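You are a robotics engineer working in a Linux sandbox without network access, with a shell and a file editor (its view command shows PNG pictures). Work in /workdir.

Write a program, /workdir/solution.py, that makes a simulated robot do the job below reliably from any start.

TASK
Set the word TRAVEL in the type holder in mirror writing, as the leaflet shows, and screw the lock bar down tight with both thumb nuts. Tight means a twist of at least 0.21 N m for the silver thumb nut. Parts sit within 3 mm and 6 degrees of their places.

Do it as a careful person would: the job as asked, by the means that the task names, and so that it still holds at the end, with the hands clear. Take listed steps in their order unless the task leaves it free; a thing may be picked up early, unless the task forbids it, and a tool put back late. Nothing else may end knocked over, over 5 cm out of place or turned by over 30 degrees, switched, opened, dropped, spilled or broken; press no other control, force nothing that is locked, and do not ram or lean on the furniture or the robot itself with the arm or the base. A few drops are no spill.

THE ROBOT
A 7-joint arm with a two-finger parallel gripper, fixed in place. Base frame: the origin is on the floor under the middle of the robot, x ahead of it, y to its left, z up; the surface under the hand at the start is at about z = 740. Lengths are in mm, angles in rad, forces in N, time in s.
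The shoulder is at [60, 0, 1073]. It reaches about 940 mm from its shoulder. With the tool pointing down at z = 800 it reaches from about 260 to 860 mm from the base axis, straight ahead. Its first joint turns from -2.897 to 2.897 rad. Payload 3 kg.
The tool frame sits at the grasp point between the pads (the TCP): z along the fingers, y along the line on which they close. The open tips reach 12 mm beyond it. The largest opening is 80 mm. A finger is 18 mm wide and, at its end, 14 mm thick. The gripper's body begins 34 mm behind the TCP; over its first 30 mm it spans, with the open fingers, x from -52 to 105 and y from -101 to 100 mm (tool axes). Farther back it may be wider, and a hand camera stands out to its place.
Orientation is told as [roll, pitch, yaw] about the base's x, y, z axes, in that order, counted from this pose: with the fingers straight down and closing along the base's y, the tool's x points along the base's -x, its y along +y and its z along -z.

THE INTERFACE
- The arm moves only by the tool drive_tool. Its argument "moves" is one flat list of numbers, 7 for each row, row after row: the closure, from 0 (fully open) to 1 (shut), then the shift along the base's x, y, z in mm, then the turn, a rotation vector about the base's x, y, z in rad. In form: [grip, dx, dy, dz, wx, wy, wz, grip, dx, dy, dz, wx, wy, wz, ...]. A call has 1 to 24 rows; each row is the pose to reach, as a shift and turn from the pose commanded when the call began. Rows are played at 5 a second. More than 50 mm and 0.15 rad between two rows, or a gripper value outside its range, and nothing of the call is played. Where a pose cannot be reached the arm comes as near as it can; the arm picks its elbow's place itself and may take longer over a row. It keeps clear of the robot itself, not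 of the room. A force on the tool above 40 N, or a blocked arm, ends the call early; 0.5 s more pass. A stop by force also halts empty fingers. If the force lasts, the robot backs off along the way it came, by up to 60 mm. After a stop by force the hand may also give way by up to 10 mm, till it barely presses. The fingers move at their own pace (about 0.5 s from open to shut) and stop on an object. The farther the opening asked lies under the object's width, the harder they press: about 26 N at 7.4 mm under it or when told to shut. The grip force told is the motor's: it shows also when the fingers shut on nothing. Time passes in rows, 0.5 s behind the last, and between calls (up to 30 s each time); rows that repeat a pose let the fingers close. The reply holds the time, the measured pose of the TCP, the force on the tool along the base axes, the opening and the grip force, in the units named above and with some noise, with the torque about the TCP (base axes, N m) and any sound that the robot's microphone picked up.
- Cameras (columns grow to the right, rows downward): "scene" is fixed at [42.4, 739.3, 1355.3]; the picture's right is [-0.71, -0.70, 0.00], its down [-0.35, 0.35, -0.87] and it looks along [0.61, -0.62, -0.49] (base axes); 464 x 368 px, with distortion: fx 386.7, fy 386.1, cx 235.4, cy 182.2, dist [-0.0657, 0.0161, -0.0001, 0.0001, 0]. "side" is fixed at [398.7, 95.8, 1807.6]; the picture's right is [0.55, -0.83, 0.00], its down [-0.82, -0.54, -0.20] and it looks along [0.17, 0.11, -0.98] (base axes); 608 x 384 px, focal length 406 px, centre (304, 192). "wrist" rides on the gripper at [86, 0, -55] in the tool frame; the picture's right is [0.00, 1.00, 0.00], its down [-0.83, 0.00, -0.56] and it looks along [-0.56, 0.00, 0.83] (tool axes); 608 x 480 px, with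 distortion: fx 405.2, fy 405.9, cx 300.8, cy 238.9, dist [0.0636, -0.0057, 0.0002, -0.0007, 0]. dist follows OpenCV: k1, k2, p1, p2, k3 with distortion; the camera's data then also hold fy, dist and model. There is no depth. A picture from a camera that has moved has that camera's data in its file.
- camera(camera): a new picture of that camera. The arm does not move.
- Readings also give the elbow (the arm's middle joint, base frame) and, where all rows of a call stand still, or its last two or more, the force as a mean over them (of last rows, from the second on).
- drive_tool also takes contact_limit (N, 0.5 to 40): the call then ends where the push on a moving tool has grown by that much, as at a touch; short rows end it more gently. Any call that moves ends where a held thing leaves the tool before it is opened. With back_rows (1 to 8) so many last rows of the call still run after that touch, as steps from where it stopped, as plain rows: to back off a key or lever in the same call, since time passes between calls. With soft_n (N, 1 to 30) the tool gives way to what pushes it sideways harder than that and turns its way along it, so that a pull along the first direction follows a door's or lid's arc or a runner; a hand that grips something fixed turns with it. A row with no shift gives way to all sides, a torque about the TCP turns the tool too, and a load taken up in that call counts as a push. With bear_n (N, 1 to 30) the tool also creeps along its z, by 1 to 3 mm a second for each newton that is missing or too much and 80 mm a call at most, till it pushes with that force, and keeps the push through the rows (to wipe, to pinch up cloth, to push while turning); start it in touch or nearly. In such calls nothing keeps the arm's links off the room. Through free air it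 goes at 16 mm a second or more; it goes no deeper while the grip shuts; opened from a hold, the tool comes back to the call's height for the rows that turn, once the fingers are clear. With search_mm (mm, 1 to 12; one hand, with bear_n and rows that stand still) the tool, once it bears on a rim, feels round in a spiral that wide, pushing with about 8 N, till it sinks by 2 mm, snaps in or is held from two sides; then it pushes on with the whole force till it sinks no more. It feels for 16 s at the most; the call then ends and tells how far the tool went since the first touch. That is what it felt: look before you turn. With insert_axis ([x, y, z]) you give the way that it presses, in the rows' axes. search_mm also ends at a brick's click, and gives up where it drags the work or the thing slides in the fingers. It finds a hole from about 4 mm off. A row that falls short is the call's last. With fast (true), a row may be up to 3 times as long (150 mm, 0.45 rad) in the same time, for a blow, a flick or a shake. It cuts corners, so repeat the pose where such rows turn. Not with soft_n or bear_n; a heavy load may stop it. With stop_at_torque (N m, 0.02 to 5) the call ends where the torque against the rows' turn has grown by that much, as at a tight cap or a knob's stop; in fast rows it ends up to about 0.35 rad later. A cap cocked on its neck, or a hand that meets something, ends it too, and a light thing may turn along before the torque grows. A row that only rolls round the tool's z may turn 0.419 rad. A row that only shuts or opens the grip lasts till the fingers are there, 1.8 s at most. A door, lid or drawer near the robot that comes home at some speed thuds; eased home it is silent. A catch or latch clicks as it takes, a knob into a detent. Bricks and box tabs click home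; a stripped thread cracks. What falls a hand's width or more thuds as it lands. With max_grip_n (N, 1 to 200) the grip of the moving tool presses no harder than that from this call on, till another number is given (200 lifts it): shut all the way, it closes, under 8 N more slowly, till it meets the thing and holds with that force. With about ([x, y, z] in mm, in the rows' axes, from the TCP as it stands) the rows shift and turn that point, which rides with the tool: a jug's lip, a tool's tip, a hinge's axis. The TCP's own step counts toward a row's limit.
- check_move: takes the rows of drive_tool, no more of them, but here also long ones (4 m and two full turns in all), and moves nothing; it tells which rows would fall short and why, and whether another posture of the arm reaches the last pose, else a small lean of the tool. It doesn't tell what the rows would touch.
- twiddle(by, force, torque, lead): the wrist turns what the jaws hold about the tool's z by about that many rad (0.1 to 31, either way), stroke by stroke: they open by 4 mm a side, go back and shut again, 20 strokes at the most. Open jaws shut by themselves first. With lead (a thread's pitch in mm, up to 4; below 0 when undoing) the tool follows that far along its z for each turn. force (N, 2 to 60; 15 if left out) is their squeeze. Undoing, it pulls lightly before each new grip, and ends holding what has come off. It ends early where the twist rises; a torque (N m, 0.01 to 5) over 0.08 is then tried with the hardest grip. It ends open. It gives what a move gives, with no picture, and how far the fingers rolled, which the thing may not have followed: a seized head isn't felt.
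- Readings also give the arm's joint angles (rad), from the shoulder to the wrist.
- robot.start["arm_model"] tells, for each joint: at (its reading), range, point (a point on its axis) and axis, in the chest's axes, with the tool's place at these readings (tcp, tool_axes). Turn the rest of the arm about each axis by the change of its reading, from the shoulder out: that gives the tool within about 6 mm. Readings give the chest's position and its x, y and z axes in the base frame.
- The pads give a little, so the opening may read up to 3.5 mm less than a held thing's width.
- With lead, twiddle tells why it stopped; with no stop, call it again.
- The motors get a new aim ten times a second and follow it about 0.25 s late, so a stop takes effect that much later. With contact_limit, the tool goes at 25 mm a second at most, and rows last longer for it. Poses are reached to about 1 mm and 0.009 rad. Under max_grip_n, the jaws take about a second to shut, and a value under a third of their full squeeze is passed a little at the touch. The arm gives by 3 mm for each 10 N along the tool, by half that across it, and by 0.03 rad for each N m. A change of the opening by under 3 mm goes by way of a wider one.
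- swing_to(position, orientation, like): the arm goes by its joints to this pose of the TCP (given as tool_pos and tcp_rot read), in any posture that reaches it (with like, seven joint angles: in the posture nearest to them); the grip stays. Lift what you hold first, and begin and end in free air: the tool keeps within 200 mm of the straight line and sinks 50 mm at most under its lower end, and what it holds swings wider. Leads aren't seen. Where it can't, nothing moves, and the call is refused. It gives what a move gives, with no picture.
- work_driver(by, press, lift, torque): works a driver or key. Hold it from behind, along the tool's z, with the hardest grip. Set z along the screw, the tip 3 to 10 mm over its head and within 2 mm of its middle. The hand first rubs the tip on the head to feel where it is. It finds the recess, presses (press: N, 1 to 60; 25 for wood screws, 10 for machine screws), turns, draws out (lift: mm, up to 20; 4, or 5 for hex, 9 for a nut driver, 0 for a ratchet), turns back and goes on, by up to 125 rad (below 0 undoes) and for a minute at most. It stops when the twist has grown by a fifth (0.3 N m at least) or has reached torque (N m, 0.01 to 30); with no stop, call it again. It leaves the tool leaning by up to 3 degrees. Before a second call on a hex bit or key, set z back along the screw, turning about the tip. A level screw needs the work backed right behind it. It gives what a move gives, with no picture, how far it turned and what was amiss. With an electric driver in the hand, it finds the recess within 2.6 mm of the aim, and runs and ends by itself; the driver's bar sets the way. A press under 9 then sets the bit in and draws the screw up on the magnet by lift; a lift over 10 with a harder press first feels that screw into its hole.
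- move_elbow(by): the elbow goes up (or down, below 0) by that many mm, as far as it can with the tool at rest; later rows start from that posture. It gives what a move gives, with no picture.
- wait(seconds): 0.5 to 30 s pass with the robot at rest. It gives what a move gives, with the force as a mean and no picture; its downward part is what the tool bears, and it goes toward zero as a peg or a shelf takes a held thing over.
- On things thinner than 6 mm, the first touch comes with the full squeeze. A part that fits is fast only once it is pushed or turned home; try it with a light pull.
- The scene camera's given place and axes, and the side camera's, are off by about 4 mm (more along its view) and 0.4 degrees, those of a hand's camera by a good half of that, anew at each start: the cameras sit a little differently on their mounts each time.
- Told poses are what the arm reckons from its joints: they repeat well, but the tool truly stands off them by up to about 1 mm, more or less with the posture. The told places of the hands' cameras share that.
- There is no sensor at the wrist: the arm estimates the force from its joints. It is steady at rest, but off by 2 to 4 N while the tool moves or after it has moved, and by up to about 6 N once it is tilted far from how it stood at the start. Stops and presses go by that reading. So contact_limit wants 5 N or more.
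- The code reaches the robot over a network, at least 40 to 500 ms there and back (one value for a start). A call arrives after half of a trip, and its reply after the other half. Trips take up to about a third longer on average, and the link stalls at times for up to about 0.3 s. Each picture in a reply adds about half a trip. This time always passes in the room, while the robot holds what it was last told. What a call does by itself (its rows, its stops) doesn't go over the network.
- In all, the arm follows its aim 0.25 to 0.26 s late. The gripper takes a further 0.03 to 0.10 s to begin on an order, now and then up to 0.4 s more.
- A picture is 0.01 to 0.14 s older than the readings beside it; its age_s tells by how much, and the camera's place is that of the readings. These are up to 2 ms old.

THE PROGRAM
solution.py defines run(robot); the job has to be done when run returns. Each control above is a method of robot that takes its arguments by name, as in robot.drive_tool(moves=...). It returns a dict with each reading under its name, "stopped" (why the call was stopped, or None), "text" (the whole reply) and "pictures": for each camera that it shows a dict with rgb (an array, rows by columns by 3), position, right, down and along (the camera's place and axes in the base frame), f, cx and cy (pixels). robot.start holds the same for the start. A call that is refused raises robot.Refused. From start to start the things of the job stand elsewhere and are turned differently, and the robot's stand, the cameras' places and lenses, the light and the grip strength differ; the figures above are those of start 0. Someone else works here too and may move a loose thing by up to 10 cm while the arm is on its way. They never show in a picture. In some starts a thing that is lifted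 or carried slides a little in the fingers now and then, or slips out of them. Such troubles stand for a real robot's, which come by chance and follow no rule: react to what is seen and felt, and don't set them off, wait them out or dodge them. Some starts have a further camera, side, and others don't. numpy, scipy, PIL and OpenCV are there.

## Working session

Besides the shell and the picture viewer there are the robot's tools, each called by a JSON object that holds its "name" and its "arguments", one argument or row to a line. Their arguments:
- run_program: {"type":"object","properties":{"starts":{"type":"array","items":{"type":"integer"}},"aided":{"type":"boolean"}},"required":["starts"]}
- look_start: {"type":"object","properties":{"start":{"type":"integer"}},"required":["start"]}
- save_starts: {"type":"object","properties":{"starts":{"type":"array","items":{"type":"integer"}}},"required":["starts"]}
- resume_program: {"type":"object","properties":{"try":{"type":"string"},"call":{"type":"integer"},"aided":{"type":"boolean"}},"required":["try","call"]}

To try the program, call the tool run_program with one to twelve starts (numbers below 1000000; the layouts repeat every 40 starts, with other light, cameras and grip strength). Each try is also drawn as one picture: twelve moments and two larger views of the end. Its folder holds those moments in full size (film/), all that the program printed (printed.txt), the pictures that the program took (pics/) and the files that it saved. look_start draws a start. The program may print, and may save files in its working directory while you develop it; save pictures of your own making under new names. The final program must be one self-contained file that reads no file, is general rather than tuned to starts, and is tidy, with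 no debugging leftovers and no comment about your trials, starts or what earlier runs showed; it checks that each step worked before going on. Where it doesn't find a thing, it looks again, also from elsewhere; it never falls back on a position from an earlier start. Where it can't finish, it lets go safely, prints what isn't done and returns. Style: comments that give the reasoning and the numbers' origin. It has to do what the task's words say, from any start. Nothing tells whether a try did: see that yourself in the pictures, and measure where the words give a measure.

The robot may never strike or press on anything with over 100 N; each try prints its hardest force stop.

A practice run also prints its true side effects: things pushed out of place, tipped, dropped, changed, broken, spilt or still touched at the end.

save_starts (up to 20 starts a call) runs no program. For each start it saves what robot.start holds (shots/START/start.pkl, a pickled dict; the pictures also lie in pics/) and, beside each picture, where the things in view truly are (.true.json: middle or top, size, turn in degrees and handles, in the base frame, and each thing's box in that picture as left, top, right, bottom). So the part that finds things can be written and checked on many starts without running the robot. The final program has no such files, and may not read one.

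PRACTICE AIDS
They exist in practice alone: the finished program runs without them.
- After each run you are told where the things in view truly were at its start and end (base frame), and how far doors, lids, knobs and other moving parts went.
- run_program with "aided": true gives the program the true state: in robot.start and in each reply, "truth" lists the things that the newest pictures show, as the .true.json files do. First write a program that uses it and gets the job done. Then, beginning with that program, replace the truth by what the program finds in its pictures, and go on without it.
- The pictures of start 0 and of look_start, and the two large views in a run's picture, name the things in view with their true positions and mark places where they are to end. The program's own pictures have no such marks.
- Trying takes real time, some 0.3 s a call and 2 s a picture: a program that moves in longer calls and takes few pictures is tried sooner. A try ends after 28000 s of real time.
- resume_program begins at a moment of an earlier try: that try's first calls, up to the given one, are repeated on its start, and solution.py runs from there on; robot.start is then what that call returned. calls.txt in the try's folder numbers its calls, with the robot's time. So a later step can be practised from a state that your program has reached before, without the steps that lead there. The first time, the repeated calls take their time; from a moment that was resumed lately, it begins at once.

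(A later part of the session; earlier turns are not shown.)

{"name": "run_program", "arguments": {
  "starts": [1012,1013,1014,1015,1016,1017,1018,1019,1020,1021,1022,1023]
}}

```text
start 1012: the program ran to its end; ended at 1251 s after 766 calls; force stops 0; side effects: none; picture: runs/042_start1012/film.png
truly, at the start (base frame, mm): brass letter v type middle [649.0, 172.0, 769.0], turned -59.0 degrees; brass letter e type middle [625.0, 0.0, 769.0], turned -54.0 degrees; brass letter t type middle [736.0, 348.0, 769.0], turned 47.0 degrees; brass letter a type middle [822.0, -101.0, 769.0], turned 104.0 degrees; brass letter l type middle [590.0, -43.0, 759.0], turned 166.0 degrees; brass letter r type middle [689.0, -255.0, 769.0], turned -121.0 degrees; lock bar middle [825.0, 70.0, 765.0], turned -90.0 degrees; silver thumb nut middle [588.0, 141.0, 747.0], turned 119.0 degrees; silver thumb nut middle [619.0, 74.0, 757.0], turned -156.0 degrees
truly, at the end (base frame, mm): brass letter v type middle [715.0, 82.0, 783.0], turned -90.0 degrees; brass letter e type middle [714.0, 107.0, 783.0], turned -90.0 degrees; brass letter t type middle [714.0, 9.0, 783.0], turned -90.0 degrees; brass letter a type middle [714.0, 58.0, 783.0], turned -90.0 degrees; brass letter l type middle [714.0, 131.0, 783.0], turned -90.0 degrees; brass letter r type middle [715.0, 33.0, 783.0], turned -90.0 degrees; lock bar middle [714.0, 69.0, 783.0], turned -90.0 degrees; silver thumb nut middle [714.0, 170.0, 793.0], turned -7.0 degrees; silver thumb nut middle [714.0, -30.0, 793.0], turned 61.0 degrees; type holder middle [714.0, 70.0, 776.0], turned -90.0 degrees; green project board middle [754.0, 70.0, 751.0], turned -90.0 degrees; brass letter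 f type middle [754.0, -120.0, 769.0], turned -90.0 degrees; brass letter k type middle [685.0, 320.0, 769.0], turned -90.0 degrees; journal title leaflet middle [1026.0, 57.0, 873.0], turned -89.0 degrees
A thumb nut is down on the bar and bears a twist of 0.28 N m.
A thumb nut is down on the bar and bears a twist of 0.28 N m.
TRAVEL is set, and both thumb nuts hold the lock bar down tight.

start 1013: the program ran to its end; ended at 1202 s after 755 calls; force stops 0; side effects: none; picture: runs/042_start1013/film.png
truly, at the start (base frame, mm): brass letter v type middle [485.0, -260.0, 769.0], turned -136.0 degrees; brass letter e type middle [640.0, -217.0, 769.0], turned -62.0 degrees; brass letter t type middle [766.0, -135.0, 769.0], turned -129.0 degrees; brass letter a type middle [418.0, -583.0, 769.0], turned -161.0 degrees; brass letter l type middle [294.0, -597.0, 769.0], turned 50.0 degrees; brass letter r type middle [425.0, -654.0, 769.0], turned -44.0 degrees; lock bar middle [597.0, -428.0, 765.0], turned -135.0 degrees; silver thumb nut middle [779.0, -286.0, 757.0], turned 33.0 degrees; silver thumb nut middle [600.0, -518.0, 757.0], turned -71.0 degrees; type holder middle [520.0, -350.0, 776.0], turned -135.0 degrees; green project board middle [548.0, -378.0, 751.0], turned -135.0 degrees; brass letter f type middle [414.0, -513.0, 769.0], turned -135.0 degrees; brass letter k type middle [675.0, -152.0, 769.0], turned -135.0 degrees
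truly, at the end (base frame, mm): brass letter v type middle [529.0, -343.0, 783.0], turned -135.0 degrees; brass letter e type middle [546.0, -325.0, 783.0], turned -135.0 degrees; brass letter t type middle [477.0, -394.0, 783.0], turned -135.0 degrees; brass letter a type middle [512.0, -360.0, 783.0], turned -135.0 degrees; brass letter l type middle [563.0, -308.0, 783.0], turned -135.0 degrees; brass letter r type middle [494.0, -377.0, 783.0], turned -135.0 degrees; lock bar middle [520.0, -352.0, 783.0], turned -135.0 degrees; silver thumb nut middle [591.0, -281.0, 793.0], turned -42.0 degrees; silver thumb nut middle [449.0, -422.0, 793.0], turned 136.0 degrees; type holder middle [520.0, -351.0, 776.0], turned -135.0 degrees; green project board middle [550.0, -380.0, 751.0], turned -135.0 degrees; brass letter f type middle [415.0, -514.0, 769.0], turned -135.0 degrees; brass letter k type middle [677.0, -153.0, 769.0], turned -135.0 degrees; journal title leaflet middle [735.0, -566.0, 873.0], turned -135.0 degrees
A thumb nut is down on the bar and bears a twist of 0.28 N m.
A thumb nut is down on the bar and bears a twist of 0.28 N m.
TRAVEL is set, and both thumb nuts hold the lock bar down tight.

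start 1014: the program ran to its end; ended at 1345 s after 820 calls; force stops 0; side effects: none; picture: runs/042_start1014/film.png
truly, at the start (base frame, mm): brass letter v type middle [588.0, 348.0, 769.0], turned -174.0 degrees; brass letter e type middle [574.0, 198.0, 769.0], turned -58.0 degrees; brass letter t type middle [677.0, 450.0, 769.0], turned 71.0 degrees; brass letter a type middle [578.0, -68.0, 769.0], turned 120.0 degrees; brass letter l type middle [710.0, -57.0, 769.0], turned -11.0 degrees; brass letter r type middle [633.0, -139.0, 769.0], turned -148.0 degrees; lock bar middle [775.0, 170.0, 765.0], turned -90.0 degrees; silver thumb nut middle [811.0, 420.0, 757.0], turned 174.0 degrees; silver thumb nut middle [781.0, -138.0, 757.0], turned -114.0 degrees; type holder middle [665.0, 170.0, 776.0], turned -90.0 degrees; brass letter f type middle [705.0, -20.0, 769.0], turned -90.0 degrees; green project board middle [705.0, 170.0, 751.0], turned -90.0 degrees
truly, at the end (base frame, mm): brass letter v type middle [664.0, 182.0, 783.0], turned -90.0 degrees; brass letter e type middle [664.0, 206.0, 783.0], turned -90.0 degrees; brass letter t type middle [664.0, 109.0, 783.0], turned -90.0 degrees; brass letter a type middle [664.0, 158.0, 783.0], turned -90.0 degrees; brass letter l type middle [663.0, 231.0, 783.0], turned -90.0 degrees; brass letter r type middle [664.0, 134.0, 783.0], turned -90.0 degrees; lock bar middle [664.0, 169.0, 783.0], turned -90.0 degrees; silver thumb nut middle [663.0, 270.0, 793.0], turned -159.0 degrees; silver thumb nut middle [664.0, 70.0, 793.0], turned 95.0 degrees; type holder middle [664.0, 170.0, 776.0], turned -90.0 degrees; green project board middle [704.0, 170.0, 751.0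], turned -90.0 degrees; brass letter f type middle [704.0, -20.0, 769.0], turned -90.0 degrees; brass letter k type middle [634.0, 420.0, 769.0], turned -90.0 degrees; journal title leaflet middle [971.0, 161.0, 873.0], turned -92.0 degrees
A thumb nut is down on the bar and bears a twist of 0.28 N m.
A thumb nut is down on the bar and bears a twist of 0.25 N m.
TRAVEL is set, and both thumb nuts hold the lock bar down tight.

start 1015: the program ran to its end; ended at 1597 s after 848 calls; force stops 0; side effects: none; picture: runs/042_start1015/film.png
truly, at the start (base frame, mm): brass letter v type middle [594.0, 70.0, 769.0], turned 123.0 degrees; brass letter e type middle [724.0, 69.0, 769.0], turned -178.0 degrees; brass letter t type middle [549.0, 277.0, 759.0], turned 24.0 degrees; brass letter a type middle [522.0, 121.0, 750.0], turned 77.0 degrees; brass letter l type middle [836.0, 20.0, 769.0], turned 152.0 degrees; brass letter r type middle [608.0, -223.0, 769.0], turned -34.0 degrees; lock bar middle [775.0, 70.0, 765.0], turned -90.0 degrees; silver thumb nut middle [787.0, 236.0, 757.0], turned -134.0 degrees; silver thumb nut middle [577.0, -32.0, 757.0], turned -129.0 degrees; type holder middle [665.0, 70.0, 776.0], turned -90.0 degrees; green project board middle [705.0, 70.0, 751.0], turned -90.0 degrees; brass letter k type middle [635.0, 320.0, 769.0], turned -90.0 degrees; brass letter f type middle [705.0, -120.0, 769.0], turned -90.0 degrees
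truly, at the end (base frame, mm): brass letter v type middle [664.0, 82.0, 783.0], turned -90.0 degrees; brass letter e type middle [664.0, 106.0, 783.0], turned -90.0 degrees; brass letter t type middle [664.0, 8.0, 783.0], turned -90.0 degrees; brass letter a type middle [664.0, 57.0, 783.0], turned -90.0 degrees; brass letter l type middle [664.0, 131.0, 783.0], turned -90.0 degrees; brass letter r type middle [664.0, 33.0, 783.0], turned -90.0 degrees; lock bar middle [664.0, 69.0, 783.0], turned -90.0 degrees; silver thumb nut middle [664.0, -30.0, 793.0], turned 54.0 degrees; silver thumb nut middle [663.0, 170.0, 793.0], turned 108.0 degrees; type holder middle [663.0, 70.0, 776.0], turned -90.0 degrees; green project board middle [705.0, 70.0, 751.0], turned -90.0 degrees; brass letter f type middle [705.0, -120.0, 769.0], turned -90.0 degrees; brass letter k type middle [635.0, 320.0, 769.0], turned -90.0 degrees; journal title leaflet middle [978.0, 50.0, 873.0], turned -89.0 degrees
A thumb nut is down on the bar and bears a twist of 0.28 N m.
A thumb nut is down on the bar and bears a twist of 0.28 N m.
TRAVEL is set, and both thumb nuts hold the lock bar down tight.

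start 1016: the program ran to its end; ended at 1205 s after 783 calls; force stops 0; side effects: none; picture: runs/042_start1016/film.png
truly, at the start (base frame, mm): brass letter v type middle [679.0, 194.0, 769.0], turned -174.0 degrees; brass letter e type middle [681.0, 409.0, 769.0], turned -26.0 degrees; brass letter t type middle [579.0, 350.0, 769.0], turned 12.0 degrees; brass letter a type middle [736.0, -116.0, 769.0], turned 122.0 degrees; brass letter l type middle [794.0, 11.0, 769.0], turned -119.0 degrees; brass letter r type middle [516.0, 218.0, 769.0], turned 71.0 degrees; lock bar middle [725.0, 170.0, 765.0], turned -90.0 degrees; silver thumb nut middle [764.0, 328.0, 757.0], turned 178.0 degrees; silver thumb nut middle [683.0, -169.0, 757.0], turned 109.0 degrees; type holder middle [615.0, 170.0, 776.0], turned -90.0 degrees; brass letter k type middle [585.0, 420.0, 769.0], turned -90.0 degrees; green project board middle [655.0, 170.0, 751.0], turned -90.0 degrees; brass letter f type middle [655.0, -20.0, 769.0], turned -90.0 degrees
truly, at the end (base frame, mm): brass letter v type middle [616.0, 183.0, 783.0], turned -90.0 degrees; brass letter e type middle [616.0, 207.0, 783.0], turned -90.0 degrees; brass letter t type middle [616.0, 109.0, 783.0], turned -90.0 degrees; brass letter a type middle [616.0, 158.0, 783.0], turned -90.0 degrees; brass letter l type middle [616.0, 231.0, 783.0], turned -90.0 degrees; brass letter r type middle [616.0, 134.0, 783.0], turned -90.0 degrees; lock bar middle [615.0, 171.0, 783.0], turned -90.0 degrees; silver thumb nut middle [615.0, 70.0, 793.0], turned 26.0 degrees; silver thumb nut middle [616.0, 270.0, 793.0], turned -1.0 degrees; type holder middle [616.0, 170.0, 776.0], turned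 -90.0 degrees; green project board middle [656.0, 171.0, 751.0], turned -90.0 degrees; brass letter f type middle [656.0, -19.0, 769.0], turned -90.0 degrees; brass letter k type middle [586.0, 420.0, 769.0], turned -90.0 degrees; journal title leaflet middle [921.0, 170.0, 873.0], turned -91.0 degrees
A thumb nut is down on the bar and bears a twist of 0.28 N m.
A thumb nut is down on the bar and bears a twist of 0.28 N m.
TRAVEL is set, and both thumb nuts hold the lock bar down tight.

start 1017: the program ran to its end; ended at 1373 s after 820 calls; force stops 0; side effects: none; picture: runs/042_start1017/film.png
truly, at the start (base frame, mm): brass letter v type middle [818.0, 164.0, 769.0], turned -156.0 degrees; brass letter e type middle [813.0, 339.0, 769.0], turned -88.0 degrees; brass letter t type middle [831.0, 86.0, 769.0], turned -89.0 degrees; brass letter a type middle [844.0, -149.0, 769.0], turned -3.0 degrees; brass letter l type middle [572.0, -117.0, 769.0], turned -131.0 degrees; brass letter r type middle [796.0, -168.0, 769.0], turned 130.0 degrees; lock bar middle [775.0, 70.0, 765.0], turned -90.0 degrees; silver thumb nut middle [844.0, -43.0, 757.0], turned -11.0 degrees; silver thumb nut middle [582.0, 64.0, 757.0], turned -120.0 degrees; brass letter f type middle [705.0, -120.0, 769.0], turned -90.0 degrees; type holder middle [665.0, 70.0, 776.0], turned -90.0 degrees; green project board middle [705.0, 70.0, 751.0], turned -90.0 degrees
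truly, at the end (base frame, mm): brass letter v type middle [664.0, 82.0, 783.0], turned -90.0 degrees; brass letter e type middle [664.0, 106.0, 783.0], turned -90.0 degrees; brass letter t type middle [665.0, 9.0, 783.0], turned -90.0 degrees; brass letter a type middle [664.0, 58.0, 783.0], turned -90.0 degrees; brass letter l type middle [665.0, 131.0, 783.0], turned -90.0 degrees; brass letter r type middle [664.0, 33.0, 783.0], turned -90.0 degrees; lock bar middle [664.0, 70.0, 783.0], turned -90.0 degrees; silver thumb nut middle [665.0, 170.0, 793.0], turned -159.0 degrees; silver thumb nut middle [664.0, -30.0, 793.0], turned 83.0 degrees; type holder middle [665.0, 70.0, 776.0], turned -90.0 degrees; green project board middle [706.0, 70.0, 751.0], turned -90.0 degrees; brass letter f type middle [706.0, -120.0, 769.0], turned -90.0 degrees; brass letter k type middle [637.0, 320.0, 769.0], turned -90.0 degrees; journal title leaflet middle [976.0, 77.0, 873.0], turned -92.0 degrees
A thumb nut is down on the bar and bears a twist of 0.28 N m.
A thumb nut is down on the bar and bears a twist of 0.28 N m.
TRAVEL is set, and both thumb nuts hold the lock bar down tight.

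start 1018: the program ran to its end; ended at 1347 s after 818 calls; force stops 0; side effects: none; picture: runs/042_start1018/film.png
truly, at the start (base frame, mm): brass letter v type middle [597.0, 214.0, 769.0], turned 0.0 degrees; brass letter e type middle [780.0, 440.0, 769.0], turned -80.0 degrees; brass letter t type middle [722.0, 408.0, 769.0], turned 152.0 degrees; brass letter a type middle [809.0, -46.0, 769.0], turned 98.0 degrees; brass letter l type middle [631.0, -186.0, 769.0], turned 97.0 degrees; brass letter r type middle [552.0, -75.0, 759.0], turned -170.0 degrees; lock bar middle [775.0, 120.0, 765.0], turned -90.0 degrees; silver thumb nut middle [823.0, 357.0, 757.0], turned 110.0 degrees; silver thumb nut middle [805.0, -109.0, 757.0], turned 127.0 degrees; brass letter f type middle [705.0, -70.0, 769.0], turned -90.0 degrees
truly, at the end (base frame, mm): brass letter v type middle [665.0, 133.0, 783.0], turned -90.0 degrees; brass letter e type middle [665.0, 157.0, 783.0], turned -90.0 degrees; brass letter t type middle [665.0, 59.0, 783.0], turned -89.0 degrees; brass letter a type middle [665.0, 108.0, 783.0], turned -90.0 degrees; brass letter l type middle [665.0, 181.0, 783.0], turned -90.0 degrees; brass letter r type middle [665.0, 83.0, 783.0], turned -90.0 degrees; lock bar middle [665.0, 119.0, 783.0], turned -90.0 degrees; silver thumb nut middle [665.0, 220.0, 793.0], turned 152.0 degrees; silver thumb nut middle [665.0, 20.0, 793.0], turned -93.0 degrees; type holder middle [665.0, 120.0, 776.0], turned -90.0 degrees; green project board middle [706.0, 120.0, 751.0], turned -90.0 degrees; brass letter f type middle [706.0, -70.0, 769.0], turned -90.0 degrees; brass letter k type middle [636.0, 370.0, 769.0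], turned -90.0 degrees; journal title leaflet middle [971.0, 70.0, 873.0], turned -87.0 degrees
A thumb nut is down on the bar and bears a twist of 0.28 N m.
A thumb nut is down on the bar and bears a twist of 0.25 N m.
TRAVEL is set, and both thumb nuts hold the lock bar down tight.

start 1019: the program ran to its end; ended at 1539 s after 974 calls; force stops 0; side effects: none; picture: runs/042_start1019/film.png
truly, at the start (base frame, mm): brass letter v type middle [786.0, 225.0, 769.0], turned 125.0 degrees; brass letter e type middle [597.0, 46.0, 769.0], turned 58.0 degrees; brass letter t type middle [613.0, 373.0, 769.0], turned -3.0 degrees; brass letter a type middle [838.0, 20.0, 769.0], turned 121.0 degrees; brass letter l type middle [840.0, -131.0, 769.0], turned 60.0 degrees; brass letter r type middle [760.0, -238.0, 769.0], turned -71.0 degrees; lock bar middle [775.0, 70.0, 765.0], turned -90.0 degrees; silver thumb nut middle [555.0, 198.0, 751.0], turned 92.0 degrees; silver thumb nut middle [833.0, 154.0, 757.0], turned -175.0 degrees; brass letter k type middle [635.0, 320.0, 769.0], turned -90.0 degrees; type holder middle [665.0, 70.0, 776.0], turned -90.0 degrees
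truly, at the end (base frame, mm): brass letter v type middle [664.0, 82.0, 783.0], turned -90.0 degrees; brass letter e type middle [664.0, 107.0, 783.0], turned -90.0 degrees; brass letter t type middle [664.0, 9.0, 783.0], turned -90.0 degrees; brass letter a type middle [665.0, 58.0, 783.0], turned -90.0 degrees; brass letter l type middle [664.0, 131.0, 783.0], turned -90.0 degrees; brass letter r type middle [664.0, 33.0, 783.0], turned -90.0 degrees; lock bar middle [664.0, 69.0, 783.0], turned -90.0 degrees; silver thumb nut middle [664.0, 170.0, 793.0], turned -66.0 degrees; silver thumb nut middle [664.0, -30.0, 793.0], turned -2.0 degrees; type holder middle [664.0, 70.0, 776.0], turned -90.0 degrees; green project board middle [704.0, 70.0, 751.0], turned -90.0 degrees; brass letter f type middle [704.0, -120.0, 769.0], turned -90.0 degrees; brass letter k type middle [634.0, 320.0, 769.0], turned -90.0 degrees; journal title leaflet middle [976.0, 49.0, 873.0], turned -88.0 degrees
Looking again, since the hand did not get there (stopped in row 14: the held thing left the tool; the commanded pose is now the measured one).
Looking again, since type A slipped out of the fingers.
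Looking again, since the hand did not get there (stopped in row 8: the held thing left the tool; the commanded pose is now the measured one).
A thumb nut is down on the bar and bears a twist of 0.28 N m.
A thumb nut is down on the bar and bears a twist of 0.28 N m.
TRAVEL is set, and both thumb nuts hold the lock bar down tight.

start 1020: the program ran to its end; ended at 1423 s after 771 calls; force stops 0; side effects: none; picture: runs/042_start1020/film.png
truly, at the start (base frame, mm): brass letter v type middle [517.0, 258.0, 769.0], turned 16.0 degrees; brass letter e type middle [738.0, 219.0, 769.0], turned -20.0 degrees; brass letter t type middle [774.0, 69.0, 769.0], turned -10.0 degrees; brass letter a type middle [546.0, 57.0, 769.0], turned 169.0 degrees; brass letter l type middle [689.0, -237.0, 769.0], turned 30.0 degrees; brass letter r type middle [782.0, -6.0, 769.0], turned 5.0 degrees; lock bar middle [725.0, 70.0, 765.0], turned -90.0 degrees; silver thumb nut middle [640.0, 346.0, 757.0], turned -56.0 degrees; silver thumb nut middle [569.0, -233.0, 757.0], turned 48.0 degrees; pink t-shirt middle [438.0, -624.0, 763.0], its own corners (two of the hem, then the upper outer ends) [[494.0, -673.0, 775.0], [342.0, -675.0, 742.0], [424.0, -529.0, 741.0], [513.0, -656.0, 767.0]], the middle of its top edge [505.0, -670.0, 742.0], 25% lying open; brass letter f type middle [655.0, -120.0, 769.0], turned -90.0 degrees
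truly, at the end (base frame, mm): brass letter v type middle [613.0, 82.0, 783.0], turned -90.0 degrees; brass letter e type middle [613.0, 106.0, 783.0], turned -90.0 degrees; brass letter t type middle [613.0, 9.0, 783.0], turned -90.0 degrees; brass letter a type middle [613.0, 57.0, 783.0], turned -90.0 degrees; brass letter l type middle [613.0, 131.0, 783.0], turned -90.0 degrees; brass letter r type middle [613.0, 33.0, 783.0], turned -90.0 degrees; lock bar middle [613.0, 69.0, 783.0], turned -90.0 degrees; silver thumb nut middle [613.0, -30.0, 793.0], turned 76.0 degrees; silver thumb nut middle [613.0, 170.0, 793.0], turned -114.0 degrees; type holder middle [613.0, 70.0, 776.0], turned -90.0 degrees; green project board middle [655.0, 70.0, 751.0], turned -90.0 degrees; brass letter f type middle [655.0, -120.0, 769.0], turned -90.0 degrees; brass letter k type middle [585.0, 320.0, 769.0], turned -90.0 degrees; journal title leaflet middle [921.0, 22.0, 873.0], turned -93.0 degrees
A thumb nut is down on the bar and bears a twist of 0.28 N m.
A thumb nut is down on the bar and bears a twist of 0.28 N m.
TRAVEL is set, and both thumb nuts hold the lock bar down tight.

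start 1021: the program ran to its end; ended at 1653 s after 840 calls; force stops 1, the hardest at 40 N; side effects: none; picture: runs/042_start1021/film.png
truly, at the start (base frame, mm): brass letter v type middle [523.0, 358.0, 769.0], turned 75.0 degrees; brass letter e type middle [492.0, 419.0, 769.0], turned -165.0 degrees; brass letter t type middle [218.0, 601.0, 750.0], turned -129.0 degrees; brass letter a type middle [723.0, 292.0, 769.0], turned -138.0 degrees; brass letter l type middle [744.0, 342.0, 769.0], turned 47.0 degrees; brass letter r type middle [672.0, 466.0, 769.0], turned 0.0 degrees; lock bar middle [569.0, 598.0, 765.0], turned -45.0 degrees; silver thumb nut middle [399.0, 805.0, 757.0], turned 16.0 degrees; silver thumb nut middle [622.0, 277.0, 757.0], turned -92.0 degrees
truly, at the end (base frame, mm): brass letter v type middle [483.0, 527.0, 783.0], turned -45.0 degrees; brass letter e type middle [465.0, 545.0, 783.0], turned -45.0 degrees; brass letter t type middle [534.0, 475.0, 783.0], turned -45.0 degrees; brass letter a type middle [500.0, 510.0, 783.0], turned -45.0 degrees; brass letter l type middle [448.0, 562.0, 783.0], turned -45.0 degrees; brass letter r type middle [517.0, 493.0, 783.0], turned -45.0 degrees; lock bar middle [491.0, 519.0, 783.0], turned -45.0 degrees; silver thumb nut middle [420.0, 590.0, 793.0], turned 37.0 degrees; silver thumb nut middle [562.0, 448.0, 793.0], turned 160.0 degrees; type holder middle [491.0, 519.0, 776.0], turned -45.0 degrees; green project board middle [519.0, 548.0, 751.0], turned -45.0 degrees; brass letter f type middle [654.0, 413.0, 769.0], turned -45.0 degrees; brass letter k type middle [293.0, 675.0, 769.0], turned -45.0 degrees; journal title leaflet middle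 [739.0, 712.0, 873.0], turned -45.0 degrees
A thumb nut is down on the bar and bears a twist of 0.28 N m.
A thumb nut is down on the bar and bears a twist of 0.28 N m.
TRAVEL is set, and both thumb nuts hold the lock bar down tight.

start 1022: the program ran to its end; ended at 1349 s after 807 calls; force stops 0; side effects: none; picture: runs/042_start1022/film.png
truly, at the start (base frame, mm): brass letter v type middle [875.0, 294.0, 769.0], turned 119.0 degrees; brass letter e type middle [693.0, 399.0, 769.0], turned -175.0 degrees; brass letter t type middle [621.0, 230.0, 769.0], turned 119.0 degrees; brass letter a type middle [725.0, -90.0, 769.0], turned 92.0 degrees; brass letter l type middle [781.0, 127.0, 769.0], turned 176.0 degrees; brass letter r type middle [621.0, 5.0, 769.0], turned 57.0 degrees; lock bar middle [825.0, 220.0, 765.0], turned -90.0 degrees; silver thumb nut middle [884.0, 174.0, 757.0], turned -142.0 degrees; silver thumb nut middle [666.0, -107.0, 757.0], turned -127.0 degrees; brass letter k type middle [685.0, 470.0, 769.0], turned -90.0 degrees
truly, at the end (base frame, mm): brass letter v type middle [714.0, 233.0, 783.0], turned -90.0 degrees; brass letter e type middle [714.0, 256.0, 783.0], turned -90.0 degrees; brass letter t type middle [714.0, 159.0, 783.0], turned -90.0 degrees; brass letter a type middle [714.0, 208.0, 783.0], turned -90.0 degrees; brass letter l type middle [714.0, 281.0, 783.0], turned -90.0 degrees; brass letter r type middle [714.0, 184.0, 783.0], turned -90.0 degrees; lock bar middle [714.0, 220.0, 783.0], turned -90.0 degrees; silver thumb nut middle [714.0, 320.0, 793.0], turned -122.0 degrees; silver thumb nut middle [714.0, 120.0, 793.0], turned 16.0 degrees; type holder middle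 [714.0, 220.0, 776.0], turned -90.0 degrees; green project board middle [754.0, 220.0, 751.0], turned -90.0 degrees; brass letter f type middle [754.0, 30.0, 769.0], turned -90.0 degrees; brass letter k type middle [684.0, 470.0, 769.0], turned -90.0 degrees; journal title leaflet middle [1019.0, 296.0, 873.0], turned -91.0 degrees
A thumb nut is down on the bar and bears a twist of 0.28 N m.
A thumb nut is down on the bar and bears a twist of 0.28 N m.
TRAVEL is set, and both thumb nuts hold the lock bar down tight.

start 1023: the program ran to its end; ended at 1263 s after 778 calls; force stops 0; side effects: none; picture: runs/042_start1023/film.png
truly, at the start (base frame, mm): brass letter v type middle [723.0, 417.0, 769.0], turned 165.0 degrees; brass letter e type middle [502.0, 391.0, 759.0], turned 103.0 degrees; brass letter t type middle [583.0, 372.0, 769.0], turned 54.0 degrees; brass letter a type middle [485.0, 146.0, 759.0], turned 77.0 degrees; brass letter l type middle [486.0, 207.0, 759.0], turned -85.0 degrees; brass letter r type middle [531.0, 70.0, 769.0], turned -152.0 degrees; lock bar middle [725.0, 220.0, 765.0], turned -90.0 degrees; silver thumb nut middle [732.0, 499.0, 757.0], turned 73.0 degrees; silver thumb nut middle [705.0, 10.0, 757.0], turned 178.0 degrees; type holder middle [615.0, 220.0, 776.0], turned -90.0 degrees; brass letter f type middle [655.0, 30.0, 769.0], turned -90.0 degrees; green project board middle [655.0, 220.0, 751.0], turned -90.0 degrees
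truly, at the end (base frame, mm): brass letter v type middle [613.0, 232.0, 783.0], turned -90.0 degrees; brass letter e type middle [613.0, 256.0, 783.0], turned -90.0 degrees; brass letter t type middle [613.0, 159.0, 783.0], turned -90.0 degrees; brass letter a type middle [613.0, 207.0, 783.0], turned -90.0 degrees; brass letter l type middle [613.0, 281.0, 783.0], turned -90.0 degrees; brass letter r type middle [613.0, 183.0, 783.0], turned -90.0 degrees; lock bar middle [613.0, 220.0, 783.0], turned -90.0 degrees; silver thumb nut middle [613.0, 320.0, 793.0], turned 19.0 degrees; silver thumb nut middle [613.0, 120.0, 793.0], turned 73.0 degrees; type holder middle [613.0, 220.0, 776.0], turned -90.0 degrees; green project board middle [654.0, 220.0, 751.0], turned -90.0 degrees; brass letter f type middle [654.0, 30.0, 769.0], turned -90.0 degrees; brass letter k type middle [584.0, 470.0, 769.0], turned -90.0 degrees; journal title leaflet middle [915.0, 211.0, 873.0], turned -90.0 degrees
A thumb nut is down on the bar and bears a twist of 0.28 N m.
A thumb nut is down on the bar and bears a twist of 0.28 N m.
TRAVEL is set, and both thumb nuts hold the lock bar down tight.
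```

View /workdir/runs/042_start1019/film.png

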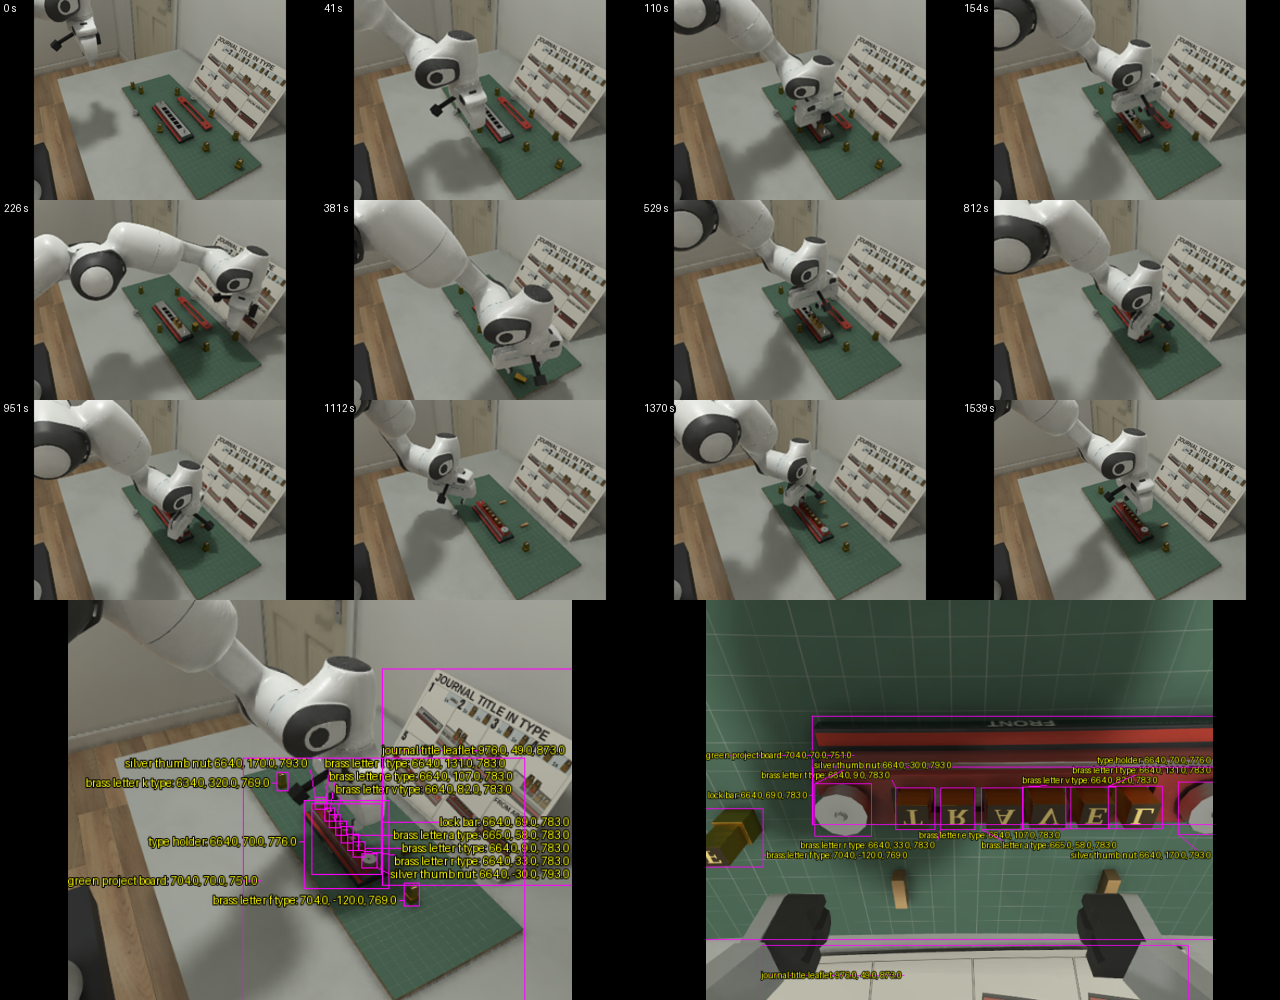

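```bash
cd /workdir; ls runs/042_start1021; grep -n -i "force\|40 N" runs/042_start1021/calls.txt | grep -v twiddle | cut -c1-260 | head; grep -n "search_mm" runs/042_start1021/calls.txt | cut -c1-200 | head
```

```text
calls.txt
film
film.png
pics
printed.txt
solution.py
```

```bash
cd /workdir
head -5 runs/042_start1021/calls.txt | cut -c1-200; awk '{print $2,$3,$4}' runs/042_start1021/calls.txt | tr -d '0-9.' | sort | uniq -c; grep -n "twiddle" runs/042_start1021/calls.txt | cut -c1-250; grep -n -i "stop" runs/042_start1021/calls.txt | cut -c1-220 | head -40
```

```text
1 5.6 s drive_tool
2 7.1 s wait
3 7.5 s camera
4 14.3 s drive_tool
5 15.7 s wait
     64  s camera
    710  s drive_tool
      2  s twiddle
     64  s wait
536:536 1084.7 s twiddle
830:830 1635.5 s twiddle
```

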